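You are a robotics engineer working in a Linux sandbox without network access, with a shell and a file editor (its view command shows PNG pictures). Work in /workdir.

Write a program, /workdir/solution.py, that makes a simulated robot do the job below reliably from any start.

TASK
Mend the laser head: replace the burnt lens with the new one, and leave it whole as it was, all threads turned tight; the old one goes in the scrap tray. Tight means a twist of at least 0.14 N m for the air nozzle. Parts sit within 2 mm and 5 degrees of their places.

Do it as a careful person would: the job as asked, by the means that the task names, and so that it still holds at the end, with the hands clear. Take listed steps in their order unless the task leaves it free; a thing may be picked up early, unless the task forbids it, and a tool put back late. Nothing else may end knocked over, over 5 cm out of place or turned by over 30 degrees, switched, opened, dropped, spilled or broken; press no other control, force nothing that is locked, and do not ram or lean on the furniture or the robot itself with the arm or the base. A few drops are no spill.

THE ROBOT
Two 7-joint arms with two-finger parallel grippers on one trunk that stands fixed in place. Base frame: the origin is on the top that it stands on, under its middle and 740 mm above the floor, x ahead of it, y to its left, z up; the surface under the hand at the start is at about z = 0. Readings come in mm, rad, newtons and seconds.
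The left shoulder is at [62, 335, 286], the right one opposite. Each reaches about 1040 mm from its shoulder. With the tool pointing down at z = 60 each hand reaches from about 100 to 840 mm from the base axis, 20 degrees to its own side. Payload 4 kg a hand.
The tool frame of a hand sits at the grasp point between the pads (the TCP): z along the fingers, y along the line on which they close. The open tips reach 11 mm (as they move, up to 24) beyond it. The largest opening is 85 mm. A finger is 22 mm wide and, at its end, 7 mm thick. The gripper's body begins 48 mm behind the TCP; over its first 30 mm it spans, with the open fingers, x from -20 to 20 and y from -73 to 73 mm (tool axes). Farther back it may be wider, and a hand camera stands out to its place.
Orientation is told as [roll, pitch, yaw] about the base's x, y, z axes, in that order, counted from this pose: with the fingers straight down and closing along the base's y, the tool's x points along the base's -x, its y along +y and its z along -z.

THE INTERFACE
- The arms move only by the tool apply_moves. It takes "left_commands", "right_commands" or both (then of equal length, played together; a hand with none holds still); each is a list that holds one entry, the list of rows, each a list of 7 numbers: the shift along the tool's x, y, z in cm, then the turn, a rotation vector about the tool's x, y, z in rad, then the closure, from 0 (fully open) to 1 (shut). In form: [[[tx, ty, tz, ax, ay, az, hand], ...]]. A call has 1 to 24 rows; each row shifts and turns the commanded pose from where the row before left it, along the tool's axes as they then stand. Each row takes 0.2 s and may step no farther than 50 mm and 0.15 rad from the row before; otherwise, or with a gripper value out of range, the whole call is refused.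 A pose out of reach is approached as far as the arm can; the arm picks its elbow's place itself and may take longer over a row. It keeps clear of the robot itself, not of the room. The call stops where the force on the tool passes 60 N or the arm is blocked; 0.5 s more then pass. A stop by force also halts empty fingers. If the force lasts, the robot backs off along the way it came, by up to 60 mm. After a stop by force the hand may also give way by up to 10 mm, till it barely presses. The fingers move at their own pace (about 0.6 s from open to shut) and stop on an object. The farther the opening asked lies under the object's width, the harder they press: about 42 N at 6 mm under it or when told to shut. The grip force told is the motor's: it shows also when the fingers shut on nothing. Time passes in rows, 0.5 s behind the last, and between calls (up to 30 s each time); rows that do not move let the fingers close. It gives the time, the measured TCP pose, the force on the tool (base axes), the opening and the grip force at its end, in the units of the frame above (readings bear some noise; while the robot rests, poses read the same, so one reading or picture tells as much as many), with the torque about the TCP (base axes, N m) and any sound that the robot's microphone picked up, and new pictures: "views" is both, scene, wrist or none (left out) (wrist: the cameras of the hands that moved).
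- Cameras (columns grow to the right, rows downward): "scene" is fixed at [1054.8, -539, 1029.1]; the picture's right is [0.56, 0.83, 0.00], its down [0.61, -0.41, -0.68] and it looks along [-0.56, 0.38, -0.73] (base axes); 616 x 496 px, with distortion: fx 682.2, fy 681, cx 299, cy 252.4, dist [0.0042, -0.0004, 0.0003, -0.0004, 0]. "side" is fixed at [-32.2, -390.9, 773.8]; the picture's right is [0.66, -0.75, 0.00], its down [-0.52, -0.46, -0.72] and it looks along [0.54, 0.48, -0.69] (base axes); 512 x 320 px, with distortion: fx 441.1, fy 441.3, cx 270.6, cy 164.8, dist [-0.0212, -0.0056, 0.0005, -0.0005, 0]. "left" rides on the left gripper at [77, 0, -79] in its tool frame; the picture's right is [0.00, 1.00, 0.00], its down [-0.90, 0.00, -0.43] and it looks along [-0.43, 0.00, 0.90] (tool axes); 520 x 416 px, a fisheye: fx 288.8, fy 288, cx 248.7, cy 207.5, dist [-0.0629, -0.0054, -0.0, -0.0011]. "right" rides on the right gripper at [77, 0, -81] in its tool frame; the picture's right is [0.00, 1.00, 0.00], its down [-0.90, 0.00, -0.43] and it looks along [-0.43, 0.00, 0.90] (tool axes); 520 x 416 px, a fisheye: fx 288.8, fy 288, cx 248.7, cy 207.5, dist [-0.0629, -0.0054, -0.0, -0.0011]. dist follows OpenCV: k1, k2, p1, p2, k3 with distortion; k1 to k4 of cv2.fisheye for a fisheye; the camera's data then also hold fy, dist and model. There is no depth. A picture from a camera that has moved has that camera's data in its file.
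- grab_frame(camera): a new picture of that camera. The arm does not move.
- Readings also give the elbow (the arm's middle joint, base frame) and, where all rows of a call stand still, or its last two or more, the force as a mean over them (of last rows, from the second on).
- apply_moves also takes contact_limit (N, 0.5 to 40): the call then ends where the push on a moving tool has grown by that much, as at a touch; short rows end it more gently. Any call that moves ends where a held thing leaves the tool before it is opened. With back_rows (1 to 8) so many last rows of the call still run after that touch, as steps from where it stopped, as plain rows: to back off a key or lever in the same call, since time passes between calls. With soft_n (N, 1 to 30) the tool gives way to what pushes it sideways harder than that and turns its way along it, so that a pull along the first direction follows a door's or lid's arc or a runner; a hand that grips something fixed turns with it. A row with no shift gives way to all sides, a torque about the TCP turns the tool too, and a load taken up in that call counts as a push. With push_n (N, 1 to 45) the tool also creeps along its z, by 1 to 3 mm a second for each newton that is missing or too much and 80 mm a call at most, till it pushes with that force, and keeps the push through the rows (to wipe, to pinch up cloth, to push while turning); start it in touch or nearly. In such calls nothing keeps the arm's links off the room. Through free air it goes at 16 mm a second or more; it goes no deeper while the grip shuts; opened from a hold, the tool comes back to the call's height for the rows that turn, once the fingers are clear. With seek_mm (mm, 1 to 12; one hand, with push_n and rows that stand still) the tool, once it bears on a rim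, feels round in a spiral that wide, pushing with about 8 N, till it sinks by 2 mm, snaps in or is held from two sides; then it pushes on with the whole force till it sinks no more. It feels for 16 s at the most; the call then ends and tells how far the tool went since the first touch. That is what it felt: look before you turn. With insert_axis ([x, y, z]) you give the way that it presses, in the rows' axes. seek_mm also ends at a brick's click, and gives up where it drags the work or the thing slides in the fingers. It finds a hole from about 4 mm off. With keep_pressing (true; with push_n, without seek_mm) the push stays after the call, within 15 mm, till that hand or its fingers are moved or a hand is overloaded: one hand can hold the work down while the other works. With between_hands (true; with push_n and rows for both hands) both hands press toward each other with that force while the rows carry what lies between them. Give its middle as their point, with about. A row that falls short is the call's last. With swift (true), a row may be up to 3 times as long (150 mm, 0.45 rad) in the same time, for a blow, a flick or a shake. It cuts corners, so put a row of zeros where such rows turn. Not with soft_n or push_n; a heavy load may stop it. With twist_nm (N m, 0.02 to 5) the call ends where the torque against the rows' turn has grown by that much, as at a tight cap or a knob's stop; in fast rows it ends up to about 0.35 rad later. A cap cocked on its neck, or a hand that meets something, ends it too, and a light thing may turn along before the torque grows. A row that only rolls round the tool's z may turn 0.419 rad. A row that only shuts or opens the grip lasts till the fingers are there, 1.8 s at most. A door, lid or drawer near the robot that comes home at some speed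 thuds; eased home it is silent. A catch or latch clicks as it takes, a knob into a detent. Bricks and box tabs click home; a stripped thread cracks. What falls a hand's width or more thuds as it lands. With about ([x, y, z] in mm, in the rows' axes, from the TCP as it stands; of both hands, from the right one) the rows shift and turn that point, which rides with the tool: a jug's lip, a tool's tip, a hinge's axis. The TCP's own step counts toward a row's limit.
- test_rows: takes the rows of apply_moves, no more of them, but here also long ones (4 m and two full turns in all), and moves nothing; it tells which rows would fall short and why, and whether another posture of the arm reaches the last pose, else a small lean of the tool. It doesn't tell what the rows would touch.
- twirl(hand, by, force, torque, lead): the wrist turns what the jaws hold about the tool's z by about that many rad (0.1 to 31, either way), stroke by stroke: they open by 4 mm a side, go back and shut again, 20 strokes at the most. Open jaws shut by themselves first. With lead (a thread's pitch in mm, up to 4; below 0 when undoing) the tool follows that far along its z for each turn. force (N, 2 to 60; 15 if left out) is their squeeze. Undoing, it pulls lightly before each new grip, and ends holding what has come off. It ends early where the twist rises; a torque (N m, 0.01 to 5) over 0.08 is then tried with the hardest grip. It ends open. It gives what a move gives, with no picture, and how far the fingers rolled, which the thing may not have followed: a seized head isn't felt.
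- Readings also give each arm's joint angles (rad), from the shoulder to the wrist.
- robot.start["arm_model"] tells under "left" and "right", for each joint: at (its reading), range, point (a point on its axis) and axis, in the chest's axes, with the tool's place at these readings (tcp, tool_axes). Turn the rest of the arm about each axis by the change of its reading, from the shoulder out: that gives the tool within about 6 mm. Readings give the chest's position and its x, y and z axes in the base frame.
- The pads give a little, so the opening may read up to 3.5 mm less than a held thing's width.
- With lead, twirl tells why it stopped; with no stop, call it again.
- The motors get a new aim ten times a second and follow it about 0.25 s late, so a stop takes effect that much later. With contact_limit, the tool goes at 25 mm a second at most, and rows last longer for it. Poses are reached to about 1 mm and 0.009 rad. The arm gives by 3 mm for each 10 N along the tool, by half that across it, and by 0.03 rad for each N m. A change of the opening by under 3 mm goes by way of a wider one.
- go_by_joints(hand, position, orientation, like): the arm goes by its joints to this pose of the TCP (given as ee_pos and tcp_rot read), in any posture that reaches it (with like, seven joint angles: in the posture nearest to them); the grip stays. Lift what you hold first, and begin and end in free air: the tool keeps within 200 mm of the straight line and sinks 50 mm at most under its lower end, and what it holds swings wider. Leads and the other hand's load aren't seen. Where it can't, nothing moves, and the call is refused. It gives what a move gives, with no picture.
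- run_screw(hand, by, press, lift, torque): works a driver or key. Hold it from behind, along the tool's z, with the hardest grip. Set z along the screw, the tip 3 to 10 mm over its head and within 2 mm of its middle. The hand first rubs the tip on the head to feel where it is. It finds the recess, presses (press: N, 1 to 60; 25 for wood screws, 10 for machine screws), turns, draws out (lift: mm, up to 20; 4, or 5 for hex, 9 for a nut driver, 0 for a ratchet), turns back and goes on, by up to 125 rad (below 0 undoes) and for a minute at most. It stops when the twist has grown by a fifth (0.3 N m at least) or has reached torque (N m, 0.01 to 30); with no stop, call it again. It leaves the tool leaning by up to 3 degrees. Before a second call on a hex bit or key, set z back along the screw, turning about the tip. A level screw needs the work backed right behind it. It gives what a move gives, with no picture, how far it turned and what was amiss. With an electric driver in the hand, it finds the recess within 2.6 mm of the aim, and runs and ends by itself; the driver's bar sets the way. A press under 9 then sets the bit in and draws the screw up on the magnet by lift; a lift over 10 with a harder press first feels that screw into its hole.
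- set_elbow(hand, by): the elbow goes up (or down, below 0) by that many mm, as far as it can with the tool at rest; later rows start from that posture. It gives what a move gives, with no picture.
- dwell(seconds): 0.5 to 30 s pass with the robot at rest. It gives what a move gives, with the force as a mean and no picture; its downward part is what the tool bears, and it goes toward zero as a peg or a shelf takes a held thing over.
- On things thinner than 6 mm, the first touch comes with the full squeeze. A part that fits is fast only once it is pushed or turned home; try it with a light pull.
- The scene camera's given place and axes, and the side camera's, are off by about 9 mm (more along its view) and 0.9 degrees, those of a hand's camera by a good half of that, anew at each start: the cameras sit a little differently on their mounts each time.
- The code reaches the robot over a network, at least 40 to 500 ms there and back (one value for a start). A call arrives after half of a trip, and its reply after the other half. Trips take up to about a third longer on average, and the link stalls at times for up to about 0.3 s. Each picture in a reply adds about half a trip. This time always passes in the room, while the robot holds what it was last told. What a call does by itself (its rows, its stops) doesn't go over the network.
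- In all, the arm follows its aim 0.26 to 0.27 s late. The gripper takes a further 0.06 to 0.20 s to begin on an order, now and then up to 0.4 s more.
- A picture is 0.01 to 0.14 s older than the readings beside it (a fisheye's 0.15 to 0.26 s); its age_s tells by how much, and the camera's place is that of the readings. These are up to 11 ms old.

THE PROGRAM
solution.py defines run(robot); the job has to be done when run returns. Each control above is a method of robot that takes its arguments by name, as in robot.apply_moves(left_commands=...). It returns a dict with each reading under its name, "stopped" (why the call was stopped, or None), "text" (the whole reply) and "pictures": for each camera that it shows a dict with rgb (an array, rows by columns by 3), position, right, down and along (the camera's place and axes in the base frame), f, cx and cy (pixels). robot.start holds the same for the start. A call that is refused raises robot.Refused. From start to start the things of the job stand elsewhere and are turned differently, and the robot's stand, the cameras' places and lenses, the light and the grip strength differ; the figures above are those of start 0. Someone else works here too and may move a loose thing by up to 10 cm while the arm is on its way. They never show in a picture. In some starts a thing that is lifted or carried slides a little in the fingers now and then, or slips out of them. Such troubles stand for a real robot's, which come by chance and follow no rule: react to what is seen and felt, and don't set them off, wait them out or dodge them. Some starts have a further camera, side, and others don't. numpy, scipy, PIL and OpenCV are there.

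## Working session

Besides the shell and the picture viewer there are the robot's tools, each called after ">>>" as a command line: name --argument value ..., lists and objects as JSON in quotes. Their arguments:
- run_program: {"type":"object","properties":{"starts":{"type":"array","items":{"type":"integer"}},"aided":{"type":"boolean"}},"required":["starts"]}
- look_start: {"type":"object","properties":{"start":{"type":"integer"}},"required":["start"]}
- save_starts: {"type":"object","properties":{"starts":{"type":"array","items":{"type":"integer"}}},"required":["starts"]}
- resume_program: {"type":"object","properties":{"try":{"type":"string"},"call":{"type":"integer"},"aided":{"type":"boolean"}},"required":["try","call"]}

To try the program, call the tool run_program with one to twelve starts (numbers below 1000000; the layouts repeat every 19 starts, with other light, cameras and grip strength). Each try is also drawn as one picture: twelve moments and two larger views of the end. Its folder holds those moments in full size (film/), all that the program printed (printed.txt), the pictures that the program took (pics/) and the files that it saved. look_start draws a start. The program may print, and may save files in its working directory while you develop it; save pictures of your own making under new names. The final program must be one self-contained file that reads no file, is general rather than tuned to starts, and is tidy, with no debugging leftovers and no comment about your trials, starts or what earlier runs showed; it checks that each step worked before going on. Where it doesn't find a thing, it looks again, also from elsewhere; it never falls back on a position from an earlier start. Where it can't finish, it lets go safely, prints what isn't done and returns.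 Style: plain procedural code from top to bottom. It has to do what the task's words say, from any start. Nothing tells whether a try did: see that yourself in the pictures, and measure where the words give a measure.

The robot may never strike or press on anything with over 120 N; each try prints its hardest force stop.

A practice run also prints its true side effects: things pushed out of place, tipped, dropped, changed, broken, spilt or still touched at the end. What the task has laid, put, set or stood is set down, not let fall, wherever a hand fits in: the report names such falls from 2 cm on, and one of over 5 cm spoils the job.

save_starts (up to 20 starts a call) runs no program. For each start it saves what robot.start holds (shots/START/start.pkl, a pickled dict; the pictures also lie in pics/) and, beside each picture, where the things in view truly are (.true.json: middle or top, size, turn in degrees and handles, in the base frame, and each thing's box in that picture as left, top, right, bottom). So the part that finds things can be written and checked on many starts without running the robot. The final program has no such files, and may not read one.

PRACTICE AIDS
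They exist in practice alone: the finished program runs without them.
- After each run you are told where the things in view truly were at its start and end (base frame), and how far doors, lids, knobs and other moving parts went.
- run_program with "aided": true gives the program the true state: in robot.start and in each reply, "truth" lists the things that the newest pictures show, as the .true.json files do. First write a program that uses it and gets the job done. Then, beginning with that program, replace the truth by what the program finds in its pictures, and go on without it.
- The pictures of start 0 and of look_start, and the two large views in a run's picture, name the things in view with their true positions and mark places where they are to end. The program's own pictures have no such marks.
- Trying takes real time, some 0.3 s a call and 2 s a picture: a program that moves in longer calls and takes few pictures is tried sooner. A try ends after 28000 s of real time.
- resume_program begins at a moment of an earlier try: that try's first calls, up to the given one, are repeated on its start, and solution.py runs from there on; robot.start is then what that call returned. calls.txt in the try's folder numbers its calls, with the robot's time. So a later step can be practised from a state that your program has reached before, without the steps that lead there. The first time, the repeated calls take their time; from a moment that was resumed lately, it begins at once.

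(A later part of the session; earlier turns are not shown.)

```bash
cd /workdir && cat main.py | sed -n 900,1406p
```

```text
    top, axis = pose[:3], axis_of(pose)
    position, axes = tool_pose()
    if axis[2] == 1 and gap(position, top) < 25:
        position = top - part.pinch * UP - part.pad * axes[:, 2]
    else:
        position, axes = grasp_pose(part, top, axis, without=without)
        set_opening(part.opening)
        travel(position + (part.height + 20) * UP, axes)
    settle(at_height(position, tool_pose()[0][2]), axes, 1.0)
    if lower_to(position, 5.0, 6.0):
        rise(2.0)
    else:
        settle(position, axes, 0.7)
    if tool_pose()[0][2] < position[2] + 12 and grip(part, top, axis):
        job.lying.pop(part.name, None)
        return True
    dbg('GRASP FAILED', part.name, tool_pose()[0] - position, reading('grip_width'))  #D
    job.failed_grasps.append((top, axes))
    rise(50.0)
    return False


def pick_from_table(part):
    """Find a loose part and lift it; tell whether it stood upright on the bare table and is held square."""
    for _ in range(6):
        pose, view = find_part(part)
        if job.hand == 'right' and pose[1] > 400:
            break
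        if job.hand == 'right' and axis_of(pose)[2] == 1:
            pose = look_closely(part, pose[:3] + 2 * UP, view, 8.0)
        if pose is not None and pick_up(part, pose):
            rise(25.0)
            return axis_of(pose)[2] == 1 and pose[2] == part.height and reading('grip_width') < part.width + 1
    raise Stuck(f'the {part.name} could not be picked up')


def carry_to(places, above, leans, opening, **wishes):
    """Bring the held part to at least `above` over one of the places; give the tool's axes there."""
    points = places + max(job.held.height, job.held.width) / 2 * UP
    position, axes = choose_pose(points, load_outline().mean(0), opening, leans, above=above, **wishes)
    travel(position + above * UP, axes)
    return axes


def load_height():
    """The height of the held part's lowest point."""
    position, axes = tool_pose()
    return position[2] + (load_outline() @ axes[2]).min()


def set_down(floor):
    """Lower the held part until it rests; tell whether that is at the height of the floor under it."""
    lower_to(tool_pose()[0] - (load_height() - floor + 12) * UP, 3.0)
    dbg('  set down', load_height() - floor, upward_force())  #D
    return load_height() < floor + 12


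def put_on_table():
    """Set the held part on a free spot: upright if the hand can lean that far, else pointing another way."""
    leans = lean_in_hand(np.eye(3), job.hold_axis) - np.array([0, 1, -1, 2, -2]) * np.pi / 2
    choice = np.argmax(lean_lacking(leans) < job.held.rights_itself)
    lean = np.clip(leans[choice], LEANS[0], LEANS[-1])
    part, across, taken = job.held, tool_pose()[1][:, 1], []

    def awkward(axes):
        return 50 * np.linalg.norm(axes[:, 0] * [1, 1, 0] - across) if choice else 0.0

    for _ in range(4):
        above = np.clip(load_height(), 18, NOZZLE.height + 6)
        axes = carry_to(free_spots(taken), above, [lean], part.opening, awkward=awkward)
        taken.append(held_top())
        if set_down(0.0):
            note_lying(part, held_top(), axes @ job.hold_axis)
            let_go()
            rise(part.pinch + 35)
            return
        rise(30.0)
    raise Stuck(f'no free spot was found for the {part.name}')


def empty_hand():
    """Let go of a part that is still on the head, or stand one that is carried on the table."""
    if job.held in job.stack:
        let_go()
        rise(job.stack[-1].pinch + 35)
    elif job.held is not None:
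        put_on_table()


def use_hand(hand):
    """Park the arm that has been working and bring the other one down to the table."""
    if hand != job.hand:
        dbg('HAND', hand)  #D
        empty_hand()
        straighten()
        park(job.hand)
        job.hand = hand
        straighten()


def fetch(part):
    """Pick a part up with the right hand. If that fails and the left arm has room, it first brings the part nearer."""
    try:
        return pick_from_table(part)
    except Stuck:
        if map_value(job.to_tall, LEFT_SIDE) < 40:
            raise
    use_hand('left')
    pick_from_table(part)
    use_hand('right')
    return pick_from_table(part)


def comes_off():
    """Pull lightly at the gripped part; tell whether it rose."""
    position = tool_pose()[0]
    move(position + 9 * UP, step=1.0, contact_limit=6)
    dbg('  pull', tool_pose()[0] - position, reading('wrist_force'), job.now['stopped'])  #D
    if tool_pose()[0][2] > position[2] + 4:
        return True
    move(position)
    return False


def lift_off_stack():
    """Draw the gripped top part straight up until it is clear of the rest."""
    part = job.stack.pop()
    rise(8.0, 2.0)
    for _ in range(2):
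        rise(max(stack_top() + 15 - (held_top()[2] - part.height), 0), 5.0)
        if part is not NOZZLE or sits_as_gripped():
            break


def grip_top_ring():
    part = job.stack[-1]
    top = at_height(job.head, part.seat)
    position, axes = grasp_pose(part, top, leans=(0.0,), without=('head',))
    set_opening(part.opening)
    travel(position + 35 * UP, axes)
    if is_at(look(), part, top, 3.0):
        settle(position + 14 * UP, axes, 1.0)
        if not lower_to(position, 4.0, 6.0):
            settle(position, axes)
            if grip(part, top):
                return
    raise Mishap()


def sinks_home(position):
    """Lower the held part until the tool is at a position, feeling round if need be; tell whether it is seated.

    A nozzle that has slid in the fingers is seated higher up, which shows in that its thread holds it."""
    for attempt in range(3):
        if attempt < 2:
            lower_to(position - 3 * UP)
        else:
            play([[0.0] * 6 + [job.closure]] * 2, push_n=8, seek_mm=3, insert_axis=(-tool_pose()[1][2]).tolist())
            dbg('SEEK', job.held.name, tool_pose()[0] - position, reading('wrist_force'))  #D
        dbg('  down', tool_pose()[0] - position, reading('wrist_force'))  #D
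        if tool_pose()[0][2] < position[2] + 1.3 or job.held is NOZZLE and not comes_off():
            return True
    return False


def put_on_head():
    """Lower the held part into its seat and let go; tell whether it went in."""
    part = job.held
    top = at_height(job.head, part.seat)
    depth = stack_top() - (part.seat - part.height)
    if part is NOZZLE:
        rise(30.0)
        if not sits_as_gripped():
            return False
    lean = lean_in_hand(np.eye(3), job.hold_axis)
    axes = carry_to(top - part.height * UP, depth + 16, [lean], part.opening, without=('head',))
    for _ in range(3):
        if not sits_as_gripped():
            break
        position = top - axes @ job.hold_top
        settle(position + (depth + 3) * UP, axes)
        dbg('  above', held_top() - top)  #D
        if sinks_home(position):
            let_go()
            job.stack.append(part)
            return True
        move(at_height(tool_pose()[0], position[2] + depth + 12), step=4.0)
    return False


# ---------------------------------------------------------------- the thread

def roll(angle, step, **options):
    """Turn the tool about its own axis, clockwise from above; give the angle turned and whether it was stopped."""
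    yaw = tilt_and_yaw(tool_pose()[1])[1]
    count = int(abs(angle) / step) + 1
    turned, stopped = 0.0, None
    for first in range(0, count, 24):
        rows = min(count - first, 24)
        stopped = play([[0.0] * 5 + [angle / count, job.closure]] * rows, **options)
        before, yaw = yaw, tilt_and_yaw(tool_pose()[1])[1]
        turned += wrap(before - yaw - np.sign(angle) * 2.5) + np.sign(angle) * 2.5
        if stopped:
            break
    dbg('  roll', angle, turned, stopped, reading('torque')[2], tool_pose()[0], reading('wrist_force'), 'j7', reading('joint angles')[6], reading('elbow'))  #D
    return turned, bool(stopped)


def nozzle_top():
    return at_height(job.head, NOZZLE_TOP + THREAD_LENGTH * np.clip(job.undone / THREAD_ANGLE, 0, 1))


def straddle_nozzle(top, wrist):
    """Set the open fingers around the nozzle on the head, with the last joint near `wrist`."""
    position = top - NOZZLE.pinch * UP
    job.held = None
    set_opening(NOZZLE.opening)
    if np.linalg.norm(tool_pose()[0] - position) > 12:
        axes = upright_axes(position, wrist)
        travel(top + 35 * UP, axes)
        settle(top + 25 * UP, axes, 1.0)
        if lower_to(position, 8.0, 8.0):
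            raise Stuck('the fingers did not get around the air nozzle')
    else:
        roll(np.clip(reading('joint angles')[6] - wrist, -STROKE, STROKE), 0.4)
    settle(position, tool_axes(tilt_and_yaw(tool_pose()[1])[1]), 0.7)


def grip_nozzle(wrist):
    straddle_nozzle(nozzle_top(), wrist)
    if not grip(NOZZLE, nozzle_top()):
        raise Mishap()


def turn_nozzle(angle, step, **options):
    """Turn the gripped nozzle and keep count of it; tell whether the turn was stopped."""
    turned, stopped = roll(angle, step, **options)
    job.undone -= turned
    return stopped


def unscrew_nozzle():
    """Undo the nozzle until a light pull lifts it; it stays in the fingers."""
    for _ in range(16):
        grip_nozzle(-STROKE / 2)
        left = THREAD_ANGLE + 0.4 - job.undone
        if job.undone < 1:
            turn_nozzle(-0.6, 0.1)
            stopped = turn_nozzle(0.6 - STROKE, 0.4)
        elif left > STROKE + 0.5:
            stopped = turn_nozzle(-STROKE, 0.4, twist_nm=0.15)
        else:
            stopped = turn_nozzle(-np.clip(left, 0.8, STROKE), 0.15, twist_nm=0.12)
        if (stopped or job.undone > THREAD_ANGLE) and comes_off():
            job.hold_top, job.undone = np.array([0.0, 0.0, -NOZZLE.pinch]), THREAD_ANGLE
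            return
        if stopped:
            turn_nozzle(0.8, 0.15, twist_nm=0.12)
    raise Stuck('the air nozzle did not come off')


def turns_tight():
    """Go on turning in small steps; tell whether the twist came up to a tight thread's."""
    for _ in range(16):
        if reading('torque')[2] > TIGHT_TWIST:
            return True
        turn_nozzle(0.04, 0.05)
    return False


# ---------------------------------------------------------------- the steps

def view_from(position, wrist, shift=0.0):
    """A view with the tool upright at a position, or shifted so that the camera comes nearer to being over it."""
    axes = upright_axes(position, wrist)
    travel(position - shift * axes[:, 0], axes)
    return look()


def measure_head(guess, high):
    """Use the nozzle's tip to learn where the head is and how the hand camera sits; tell whether that worked."""
    for side in (1.6, 1.2):
        low = [view_from(at_height(guess, z), side * way, shift) for z, way, shift in
               ((240, -1, 40), (178, -1, 0), (178, 0, 50), (178, 0, 0), (178, 1, 0), (178, 1, 60), (250, 1, 0))]
        tip, mount, _ = calibrate(low, guess, np.zeros(6), rough=True)
        tip, mount, agreed = calibrate(low, tip, mount)
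        if agreed:
            for wrist in (1.6, -1.6):
                straddle_nozzle(tip + 5 * UP, wrist)
                low.append(look())
            job.head, job.mount, _ = calibrate(low, tip, mount)
            survey([dict(view, pose=camera_pose(view, job.mount)) for view in high + low])
            return True
    return False


def find_head():
    """Go over the places that look most like the head until the nozzle shows at one of them."""
    views = [make_view(picture) for picture in job.robot.start['pictures'].values()]
    refuted = []
    park('left')
    for lookout in ([300, -50, 340], [480, -100, 340], [280, 120, 340], [400, -250, 340]):
        for view in views:
            add_to_map(view)
        points, score = head_likeness(views, MAP_MIDDLE, 420)
        for place in refuted:
            score[gap(points, place) < 60] *= 0.3
        for column in ROBOT_COLUMNS:
            score[gap(points, column) < column[2] + 70] = 0
        job.centre = place = best_cell(points, score)[0]
        high = [view_from(place + 300 * UP, wrist) for wrist in (1.6, -1.6)]
        job.wood_tone = high[0]['wood tone']
        guess = at_height(best_cell(*head_likeness(high, place, 44))[0], NOZZLE_TOP)
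        strength = np.mean([fit_part([view], NOZZLE, [*guess, 0, 0], [24, 24, 0, 0, 0])[1] for view in high])
        for view in high:
            add_to_map(view)
        dbg('head', place, guess, strength)  #D
        if strength > 8.8 - 0.3 * len(refuted) and measure_head(guess, high):
            return
        refuted.append(place)
        views += [high[0], view_from(np.array(lookout, float), 0.0)]
    raise Stuck('the laser head was not found')


def survey(views):
    """Map the table anew from calibrated views, and note where the tray and the new lens are."""
    job.bare[:] = False
    for view in views:
        job.tray = see_tray(view) if job.tray is None else job.tray
        add_to_map(view)
    for view in views:
        pose, strength, match = see_upright(view, NEW_LENS, job.head, 350.0)
        dbg('  survey', pose, strength, match)  #D
        if strength > NEW_LENS.edge and match > 0.5:
            note_lying(NEW_LENS, pose[:3])
            break
    dbg_map()  #D


def see_on_head(part):
    """The pose of a part that lies topmost on the head, in its seat or not, or None."""
    seat = at_height(job.head, part.seat)
    view = look_at(seat, 110.0)
    slack = 22.0 if part is NOZZLE else 8.0
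    pose, strength, match = see_standing(view, part, *colour_match(view, part, seat + (slack - 4) * UP, 18.0))
    dbg('ON HEAD', part.name, pose, strength, match)  #D
    if part is NOZZLE and is_at(view, AIR_RING, at_height(job.head, AIR_RING.seat), 6.0):
        return None
    if strength > part.edge - 0.5 and match > 0.4:
        job.lying.pop(part.name, None)
        return look_closely(part, pose[:3], view, slack, ('head',))
    if part is NOZZLE:
        return None
    pose, outline = see_fallen(view, part, seat - UP, 12.0)
    dbg('  cocked', pose, outline)  #D
    return pose if outline > 2 else None


def take_stock():
    """After a mishap, see what is still on the head, take off what may sit there wrong, and find what has fallen."""
    use_hand('right')
    empty_hand()
    set_opening(RING['opening'])
    rise(30.0)
    lost, job.lost = job.lost, None
    if lost is not None and lost not in job.stack:
        job.stack.append(lost)
    while job.stack:
        part = job.stack[-1]
        pose = see_on_head(part)
        if pose is None:
            job.missing.append(job.stack.pop())
        elif (axis_of(pose)[2] == 1 and gap(pose, job.head) < 3 and -5 < pose[2] - part.seat < 1.5
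              and (part is NOZZLE or part is not lost)):
            break
        elif not pick_up(part, pose, ('head',)):
            raise Mishap()
        elif comes_off():
            lift_off_stack()
            put_on_table()
        else:
            empty_hand()
            break
    while job.missing:
        with suppress(Stuck):
            find_part(job.missing.pop())
    job.in_doubt = False


def take_off_top():
    """Take the top part off the head; the burnt lens stays in the hand, the others are stood on the table."""
    if job.stack[-1] is NOZZLE:
        unscrew_nozzle()
    else:
        grip_top_ring()
    lift_off_stack()
    if job.held is not BURNT_LENS:
        put_on_table()


def scrap_burnt_lens():
    """Lay the burnt lens in the middle of the tray and see that it lies there."""
    if job.held is None:
        fetch(BURNT_LENS)
    find_tray()
    carry_to(at_height(job.tray.mean(0), TRAY_FLOOR), 25.0, LEANS, BURNT_LENS.width + 10)
    if not set_down(TRAY_FLOOR):
        rise(30.0)
        return
    note_lying(BURNT_LENS, held_top())
    let_go(10.0)
    rise(50.0)
    find_part(BURNT_LENS)
    inside = cv2.pointPolygonTest(job.tray[:, :2].astype(np.float32), job.lying[BURNT_LENS.name][:2], True)
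    dbg('  inside', inside)  #D
    job.scrapped = inside > 12


def fit_next_part():
    """Take the next part from the table and seat it. A grip that is in doubt is taken anew from the table."""
    part = MENDED[len(job.stack)]
    if not fetch(part):
        put_on_table()
        job.in_doubt = bool(job.stack)
    elif put_on_head():
        if part is not NOZZLE:
            rise(32.0)
            if not is_at(look(), part, at_height(job.head, part.seat), 2.5):
                raise Mishap()
    else:
        put_on_table()
        job.misses += 1
        if job.misses % 2 == 0 and job.stack:
            raise Mishap()


def tighten_nozzle():
    """Run the nozzle down its thread until the twist shows that it is tight. One that sits wrong is taken off."""
    for _ in range(12):
        grip_nozzle(STROKE / 2)
        left = job.undone - 1.5
        angle, step = (min(left, STROKE), 0.4) if left > 0.5 else (STROKE - 1, 0.1)
        if turn_nozzle(angle, step, twist_nm=0.1) and turns_tight():
            break
    dbg('undone', job.undone)  #D
    seated = reading('torque')[2] > TIGHT_TWIST and job.undone < 2.5
    job.undone = 0.0 if seated else job.undone
    let_go()
    rise(75.0)
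    job.tight = seated and is_at(look(), NOZZLE, nozzle_top(), 2.0)
    if not job.tight:
        take_off_top()
        raise Mishap()


def steps_left():
    """What remains to be done, going by what is on the head and in the tray."""
    worn = job.stack[::-1] if BURNT_LENS in job.stack else []
    steps = [('find the laser head', find_head)] if job.head is None else []
    if job.in_doubt:
        steps.append(('see where the parts are', take_stock))
    steps += [(f'take the {part.name} off', take_off_top) for part in worn]
    if not job.scrapped:
        steps.append(('put the burnt lens in the scrap tray', scrap_burnt_lens))
    steps += [(f'fit the {part.name}', fit_next_part) for part in MENDED[len(job.stack) - len(worn):]]
    if not job.tight:
        steps.append(('turn the air nozzle tight', tighten_nozzle))
    return steps


def clear_hand():
    """Put down what is still held and lift the hand away."""
    try:
        empty_hand()
    except (Mishap, Stuck, job.robot.Refused):
        if holding():
            job.held = None
            lower_to(at_height(tool_pose()[0], 20.0), 5.0)
        set_opening(NOZZLE.opening)
    rise(max(240 - tool_pose()[0][2], 0), 30.0)


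def run(robot):
    vars(job).update(robot=robot, now=dict(robot.start), hand='right', closure=0.0, mount=np.zeros(6), wood_tone=None,
                     bare=np.zeros(map_points().shape[:2], bool), centre=MAP_MIDDLE, head=None, tray=None, lying={},
                     held=None, stack=list(WORN), undone=0.0, scrapped=False, tight=False,
                     in_doubt=False, lost=None, missing=[], failed_grasps=[], misses=0, failures=0)
    dbg_resume()  #D
    for _ in range(MOST_STEPS):
        if not steps_left():
            break
        name, step = steps_left()[0]
        try:
            dbg_step(name)  #D
            step()
        except Mishap:
            dbg('MISHAP', name)  #D
            job.in_doubt = True
        except (Stuck, robot.Refused) as trouble:
            print(f'A try to {name} failed: {trouble}.')
            job.failures += 1
            job.in_doubt = job.head is not None
            if job.failures == MOST_FAILURES:
                break
    clear_hand()
    undone = '; '.join(name for name, _ in steps_left())
    print(f'Not done: {undone}.' if undone else 'The laser head is mended.')
```

```bash
cd /workdir && cat runs/058_start120/log.txt | cut -c1-220 | head -200; ls runs/058_start120; cat dev.py; cat build.py
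```

```text
 297 park left [430.3, 264.0, 875.1] [56.5, 335.0, 709.5] None
 297 == fit the air nozzle t 440.400 real 5
 298   pose [226.84 421.83  76.67] yaw -0.873 tilt [0.57 0.48] cost 37.063 rank 0 room 14.422
 302   see air nozzle [139.81 518.61  74.     0.     0.  ] edge 7.478 match 0.727
 302   fallen [ 91.4  521.5   21.     1.08  -1.14] 3.484
 302 HAND left
 302 STRAIGHTEN [1.098, 1.171, 0.005, 0.89, -0.883, 0.963, 1.658]
 305 park right [413.3, -207.2, 875.9] [54.0, -334.2, 707.9] None
 305 STRAIGHTEN [0.243, -0.019, 0.117, 0.344, -0.061, 1.676, 0.021]
 307   pose [ 49.26 559.17 170.  ] yaw 2.967 tilt [ 0. -0.] cost 0.385 rank 0 room 20.000
 310   see air nozzle [127.18 552.45  74.     0.     0.  ] edge 6.572 match 0.949
 310   fallen [ 89.79 526.28  21.     0.85  -1.32] 3.231
 322   pose [118.44 544.58  27.73] yaw 0.524 tilt [-0.1   0.17] cost 257.256 rank 11 room 20.000
 329   grip air nozzle 41.300 36.700 hold [32.19 -0.   13.02] 1.767 [-0.7, -0.5, 1.3]
 330 HAND right
 390 STRAIGHTEN [-0.255, 1.4, 1.84, 2.452, -1.1, 1.487, -0.93]
 391 == see where the parts are t 520.600 real 116
 391 HAND right
 395   pose [330.55 -29.5   43.5 ] yaw -1.047 tilt [0.17 0.1 ] cost 24.853 rank 3 room 16.734
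 396 SOUND ['heard: thud']
 396 STOP stopped in row 10 (left hand): the held thing left the tool; the commanded pose is now the measured one
 396 SLIPPED air nozzle [190.2 352.  259. ] 32.600
 396 MISHAP see where the parts are
 396 == see where the parts are t 528.500 real 126
 396 HAND right
 396 STRAIGHTEN [1.686, 0.538, 2.468, 2.272, -0.216, 1.41, -2.227]
 398 park left [412.5, 207.0, 875.8] [53.1, 338.0, 708.6] None
 398 STRAIGHTEN [0.021, -0.009, -0.236, 0.33, -0.086, 1.681, 0.028]
 402   pose [192.37 -24.98 252.  ] yaw -2.269 tilt [ 0. -0.] cost 0.033 rank 0 room 73.768
 405 ON HEAD air nozzle [239.    16.92 160.     0.     0.  ] 7.105 0.805
 405   is_at air ring [-0.75 -0.68  0.  ] edge 5.746 colour 1.000
 406   pose [192.37 -24.98 221.  ] yaw -2.269 tilt [ 0. -0.] cost 0.003 rank 0 room 73.768
 409 ON HEAD air ring [237.65  28.72 115.     0.     0.  ] 5.529 0.946
 410   pose [237.65  28.72 129.5 ] yaw -2.269 tilt [ 0. -0.] cost 0.002 rank 0 room 88.000
 414   two views [237.05  28.39 110.6    0.     0.  ] 7.208 match 0.995 rim 0.470
 415   pose [236.18 256.95 135.69] yaw -0.873 tilt [0.27 0.22] cost 14.700 rank 0 room 29.794
 418   see air nozzle [209.18 479.04  74.     0.     0.  ] edge 7.381 match 0.421
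 418   fallen [222.47 524.68  21.    -0.76   1.37] 0.966
 419   pose [239.98 224.08 239.02] yaw -0.873 tilt [0.27 0.22] cost 14.001 rank 0 room 52.701
 422   see air nozzle [165.57 452.52  74.     0.     0.  ] edge 6.685 match 0.717
 422   fallen [213.81 539.51  21.    -0.9    1.29] 3.895
 423   pose [225.94 401.7  135.69] yaw -1.222 tilt [0.33 0.12] cost 14.175 rank 0 room 23.869
 426   see air nozzle [176.02 493.44  74.     0.     0.  ] edge 5.781 match 0.931
 426   fallen [213.46 539.43  21.    -0.94   1.26] 3.984
 426 == fit the air nozzle t 581.700 real 177
 427   pose [226.32 400.62 135.69] yaw -1.222 tilt [0.33 0.12] cost 14.001 rank 0 room 23.857
 430   see air nozzle [191.56 508.73  74.     0.     0.  ] edge 5.737 match 0.889
 430   fallen [214.14 539.37  21.    -0.93   1.26] 4.029
 430 HAND left
 430 STRAIGHTEN [0.99, 1.171, -0.944, 0.785, 0.728, 1.129, 0.347]
 433 park right [413.5, -206.8, 875.9] [59.2, -335.5, 708.1] None
 433 STRAIGHTEN [0.037, -0.012, -0.211, 0.337, -0.099, 1.677, 0.028]
 435   pose [139.37 571.02 170.  ] yaw 2.269 tilt [ 0. -0.] cost 0.036 rank 0 room 24.000
 438   see air nozzle [190.5  523.16  74.     0.     0.  ] edge 7.320 match 0.866
 438   fallen [215.45 542.34  21.    -0.95   1.25] 3.654
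 439   pose [188.34 521.81  28.46] yaw -2.618 tilt [-0.25  0.43] cost 75.703 rank 0 room 20.000
 446   grip air nozzle 40.900 32.900 hold [33.01 -0.   -9.76] 1.070 [0.3, 0.5, 0.2]
 447 HAND right
 448   pose [285.59 -82.62  40.86] yaw -1.920 tilt [ 0.94 -0.34] cost 40.352 rank 0 room 22.076
 452   set down 9.046 0.100
 454 STRAIGHTEN [1.583, 1.255, 0.623, 0.874, 0.079, 1.874, -2.337]
 457 park left [413.8, 207.0, 876.0] [59.2, 339.1, 706.9] None
 457 STRAIGHTEN [0.112, -0.005, -0.154, 0.321, -0.08, 1.688, 0.024]
 459   pose [ 243.47 -130.35  170.  ] yaw -2.269 tilt [ 0. -0.] cost 0.034 rank 0 room 61.346
 462   see air nozzle [286.6  -79.47  74.     0.     0.  ] edge 11.138 match 0.932
 462   tray [ 136.98 -169.74] [ 94.03 108.14] 32.471 8476.000
 463   pose [286.6  -79.47  42.  ] yaw -2.094 tilt [ 0. -0.] cost 0.085 rank 0 room 23.570
 467   two views [286.76 -79.64  73.17  -0.     0.  ] 12.527 match 0.766 rim -0.001
 471   grip air nozzle 41.000 40.700 hold [  0.51   0.   -34.1 ] 0.000 [0.9, 0.1, 0.0]
 475   hold air nozzle [  0.51   0.   -34.1 ] shift [-0.66  0.24  0.  ] lean 0.009 edge 11.748
 476   pose [236.9   28.32 107.9 ] yaw -2.094 tilt [ 0. -0.] cost 0.002 rank 0 room 96.000
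 479   hold air nozzle [  0.51   0.24 -34.1 ] shift [-0.35 -0.14 -0.  ] lean 0.002 edge 11.737
 484   above [ 0.12  1.18 46.1 ]
 486   down [ 0.28  0.65 -0.2 ] [0.4, 0.2, 0.0]
 487 == turn the air nozzle tight t 704.200 real 293
 489   roll -2.260 -2.266 None 0.000 [237.1  29.7 108. ] [-0.4, -0.3, 0.9] j7 1.166 [403.1, -225.3, 508.3]
 491   grip air nozzle 40.500 33.100 hold [  0.16  -0.   -34.  ] -0.002 [-0.8, -0.4, 1.1]
 492   roll 3.400 3.398 None 0.010 [236.5  28.6 107.3] [1.2, 1.2, -0.5] j7 -0.436 [0.3, -59.7, 602.6]
 494   roll -2.140 -2.145 None 0.020 [237.4  27.9 107.6] [0.1, -1.0, -0.9] j7 0.476 [244.2, -193.8, 639.4]
 500   grip air nozzle 40.900 37.100 hold [ -0.53   0.   -33.55] -0.005 [0.6, 0.0, -0.1]
 501   roll 3.400 3.399 None -0.050 [236.9  28.3 107.4] [4.1, 0.6, -0.2] j7 -1.578 [-24.2, -35.3, 576.0]
 503   roll -3.278 -3.281 None 0.010 [236.2  28.5 107.7] [0.0, -0.5, 0.4] j7 -0.103 [363.5, -220.8, 553.1]
 506   grip air nozzle 41.900 40.900 hold [ -0.41   0.   -32.92] -0.002 [-0.3, 1.1, 1.2]
 507   roll 3.400 3.406 None 0.010 [236.8  28.4 107.6] [3.3, -3.5, -0.3] j7 -1.702 [-27.4, -36.5, 575.0]
 509   roll -3.398 -3.397 None -0.020 [238.   28.  108.2] [-0.7, 0.3, 0.5] j7 -0.129 [372.3, -228.0, 548.0]
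 512   grip air nozzle 40.900 32.900 hold [ -0.02   0.   -33.28] 0.002 [-2.1, -1.3, 0.0]
 513   roll 3.400 3.407 None -0.030 [237.   28.4 106.6] [1.0, -4.9, -0.5] j7 -1.693 [-27.3, -36.4, 575.7]
 515   roll -3.395 -3.399 None 0.000 [238.   29.3 107.3] [0.2, 0.0, 0.0] j7 -0.117 [372.9, -223.3, 547.6]
 518   grip air nozzle 41.500 40.900 hold [ -0.1    0.   -35.03] -0.002 [-0.6, 0.1, -0.1]
 519   roll 3.400 3.407 None 0.020 [236.9  28.5 104.3] [0.9, -3.0, 0.1] j7 -1.698 [-31.5, -36.0, 570.0]
 521   roll -3.400 -3.400 None -0.020 [237.5  28.8 105. ] [-0.7, -0.1, 0.4] j7 -0.140 [372.4, -224.4, 546.2]
 523   grip air nozzle 40.300 33.000 hold [ -0.12   0.   -33.49] -0.002 [-0.3, -0.1, 0.5]
 524   roll 2.400 1.514 stopped in row 17 (right hand): the torque grew by the amount asked; the commanded pose is now the measured one -0.040 [237.1  28.6 105.6] [-0.5, -0.1, 0.3] j7 -1.381 [296.8, -213.2, 611.7]
 525   roll 0.040 0.032 None 0.120 [237.1  28.6 105.6] [-1.3, -1.8, -0.3] j7 -1.405 [294.7, -207.9, 616.2]
 526   roll 0.040 0.041 None 0.120 [237.1  28.6 105.6] [-1.4, -1.6, -0.6] j7 -1.435 [292.4, -210.9, 616.0]
 527   roll 0.040 0.038 None 0.190 [237.1  28.6 105.6] [-2.4, -0.6, -0.5] j7 -1.466 [290.5, -205.7, 615.9]
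 528   roll 0.040 0.042 None 0.240 [237.1  28.6 105.6] [-3.0, -1.7, 0.3] j7 -1.497 [287.4, -206.9, 616.6]
 528 undone 0.165
 532   is_at air nozzle [ 0.06 -0.09  0.  ] edge 11.336 colour 0.292
 533 end t 782.200 real 368
calls.txt
film
film.png
log.txt
pics
printed.txt
solution.py
state_297.pkl
state_391.pkl
state_396.pkl
state_426.pkl
state_487.pkl
trace.txt


# ======== development hooks
import pickle, time, traceback
np.set_printoptions(precision=2, suppress=True, linewidth=200)
RESUME = __RESUME__
_log = []
def dbg(*a):
    s = ' '.join(('%.3f' % x if isinstance(x, (float, np.floating)) else str(x)) for x in a)
    with open('log.txt', 'a') as f: f.write('%4d %s\n' % (job.robot.n, s))
    if s[:1].isupper() or s.startswith('end'): print('%4d %s' % (job.robot.n, s[:110]))
def dbg_map():
    im = np.stack([job.bare * 255, (job.to_tall > 0) * 255, job.bare * 255], -1).astype(np.uint8)
    cv2.imwrite('map.png', im[::-1, ::-1])
PARTS = {p.name: p for p in WORN + MENDED}
def dbg_resume():
    if RESUME:
        st = pickle.load(open(RESUME[0], 'rb'))
        job.robot.n = st.pop('n')
        vars(job).update(st); job.centre = job.head
        if job.now['left_ee_pos'][2] < 800 and job.hand == 'right': park('left')
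        job.held, job.lost = PARTS.get(job.held), PARTS.get(job.lost)
        job.stack, job.missing = [PARTS[n] for n in job.stack], [PARTS[n] for n in job.missing]
def dbg_step(name):
    st = {k: v for k, v in vars(job).items() if k not in ('robot', 'now')}
    for k in ('held', 'lost'): st[k] = st[k] and st[k].name
    for k in ('stack', 'missing'): st[k] = [p.name for p in st[k]]
    st['n'] = job.robot.n
    pickle.dump(st, open('state_%03d.pkl' % job.robot.n, 'wb'))
    dbg('==', name, 't', job.now['t'], 'real', round(time.time() - job.robot.t0))
class Proxy:
    def __init__(self, robot):
        self.r = robot; self.n = 0; self.start = robot.start; self.Refused = robot.Refused; self.t0 = time.time()
        self.f = open('trace.txt', 'w'); self.last = {}
    def __getattr__(self, name):
        def call(**kw):
            r = getattr(self.r, name)(**kw); self.n += 1
            rows = kw.get('right_commands') or kw.get('left_commands')
            if job.hand == 'left': r_ = r; r = {k.replace('left_', 'right_'): v for k, v in r.items() if not k.startswith('right_')}
            else: r_ = r
            o = {k: v for k, v in kw.items() if 'commands' not in k}
            if name == 'test_rows': self.f.write('%d test %s\n' % (self.n, r['text'][:150].replace('\n', ' ')))
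            elif name == 'grab_frame':
                T = {t['name']: (t.get('centre'), t.get('tilt')) for t in r.get('truth', [])}
                self.f.write('%d pic %s\n' % (self.n, {k: v for k, v in T.items() if self.last.get(k) != v})); self.last.update(T)
            else:
                self.f.write('%d %s %s %s t %s p %s r %s F %s Tz %s w %s j7 %s el %s %s J %s\n' % (self.n, name[:5], len(rows[0]) if rows else '', o or '', r.get('t'), r.get('right_ee_pos'), r.get('right_tcp_rot'), r.get('right_wrist_force'), r.get('right_torque', [0] * 3)[2], r.get('right_grip_width'), r.get('right_joint angles', [0] * 7)[6], r.get('right_elbow', [0] * 3)[2], r.get('stopped') or '', np.round(r.get('right_joint angles', [0]), 1).tolist()))
                snd = [l for l in r['text'].split('\n') if 'sound' in l.lower() or 'heard' in l.lower()]
                if snd: dbg('SOUND', snd)
                if r.get('stopped') and name == 'apply_moves' and 'contact_limit' not in kw and 'twist_nm' not in kw: dbg('STOP', r['stopped'])
            self.f.flush()
            return r_
        return call
_run = run
def run(robot):
    p = Proxy(robot)
    try: _run(p)
    except Exception: print(traceback.format_exc())
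    dbg('end t', job.now['t'], 'real', round(time.time() - p.t0))
import sys,re
src=open('/workdir/main.py').read()
if sys.argv[1]=='final':
    out=''.join(l for l in src.splitlines(True) if not l.rstrip().endswith('#D'))
else:
    out=src+open('/workdir/dev.py').read().replace('__RESUME__',repr((sys.argv[2],)) if len(sys.argv)>2 else 'None')
    if sys.argv[1].endswith('.py'): out+=open(sys.argv[1]).read()
compile(out,'solution.py','exec')
open('/workdir/solution.py','w').write(out)
```

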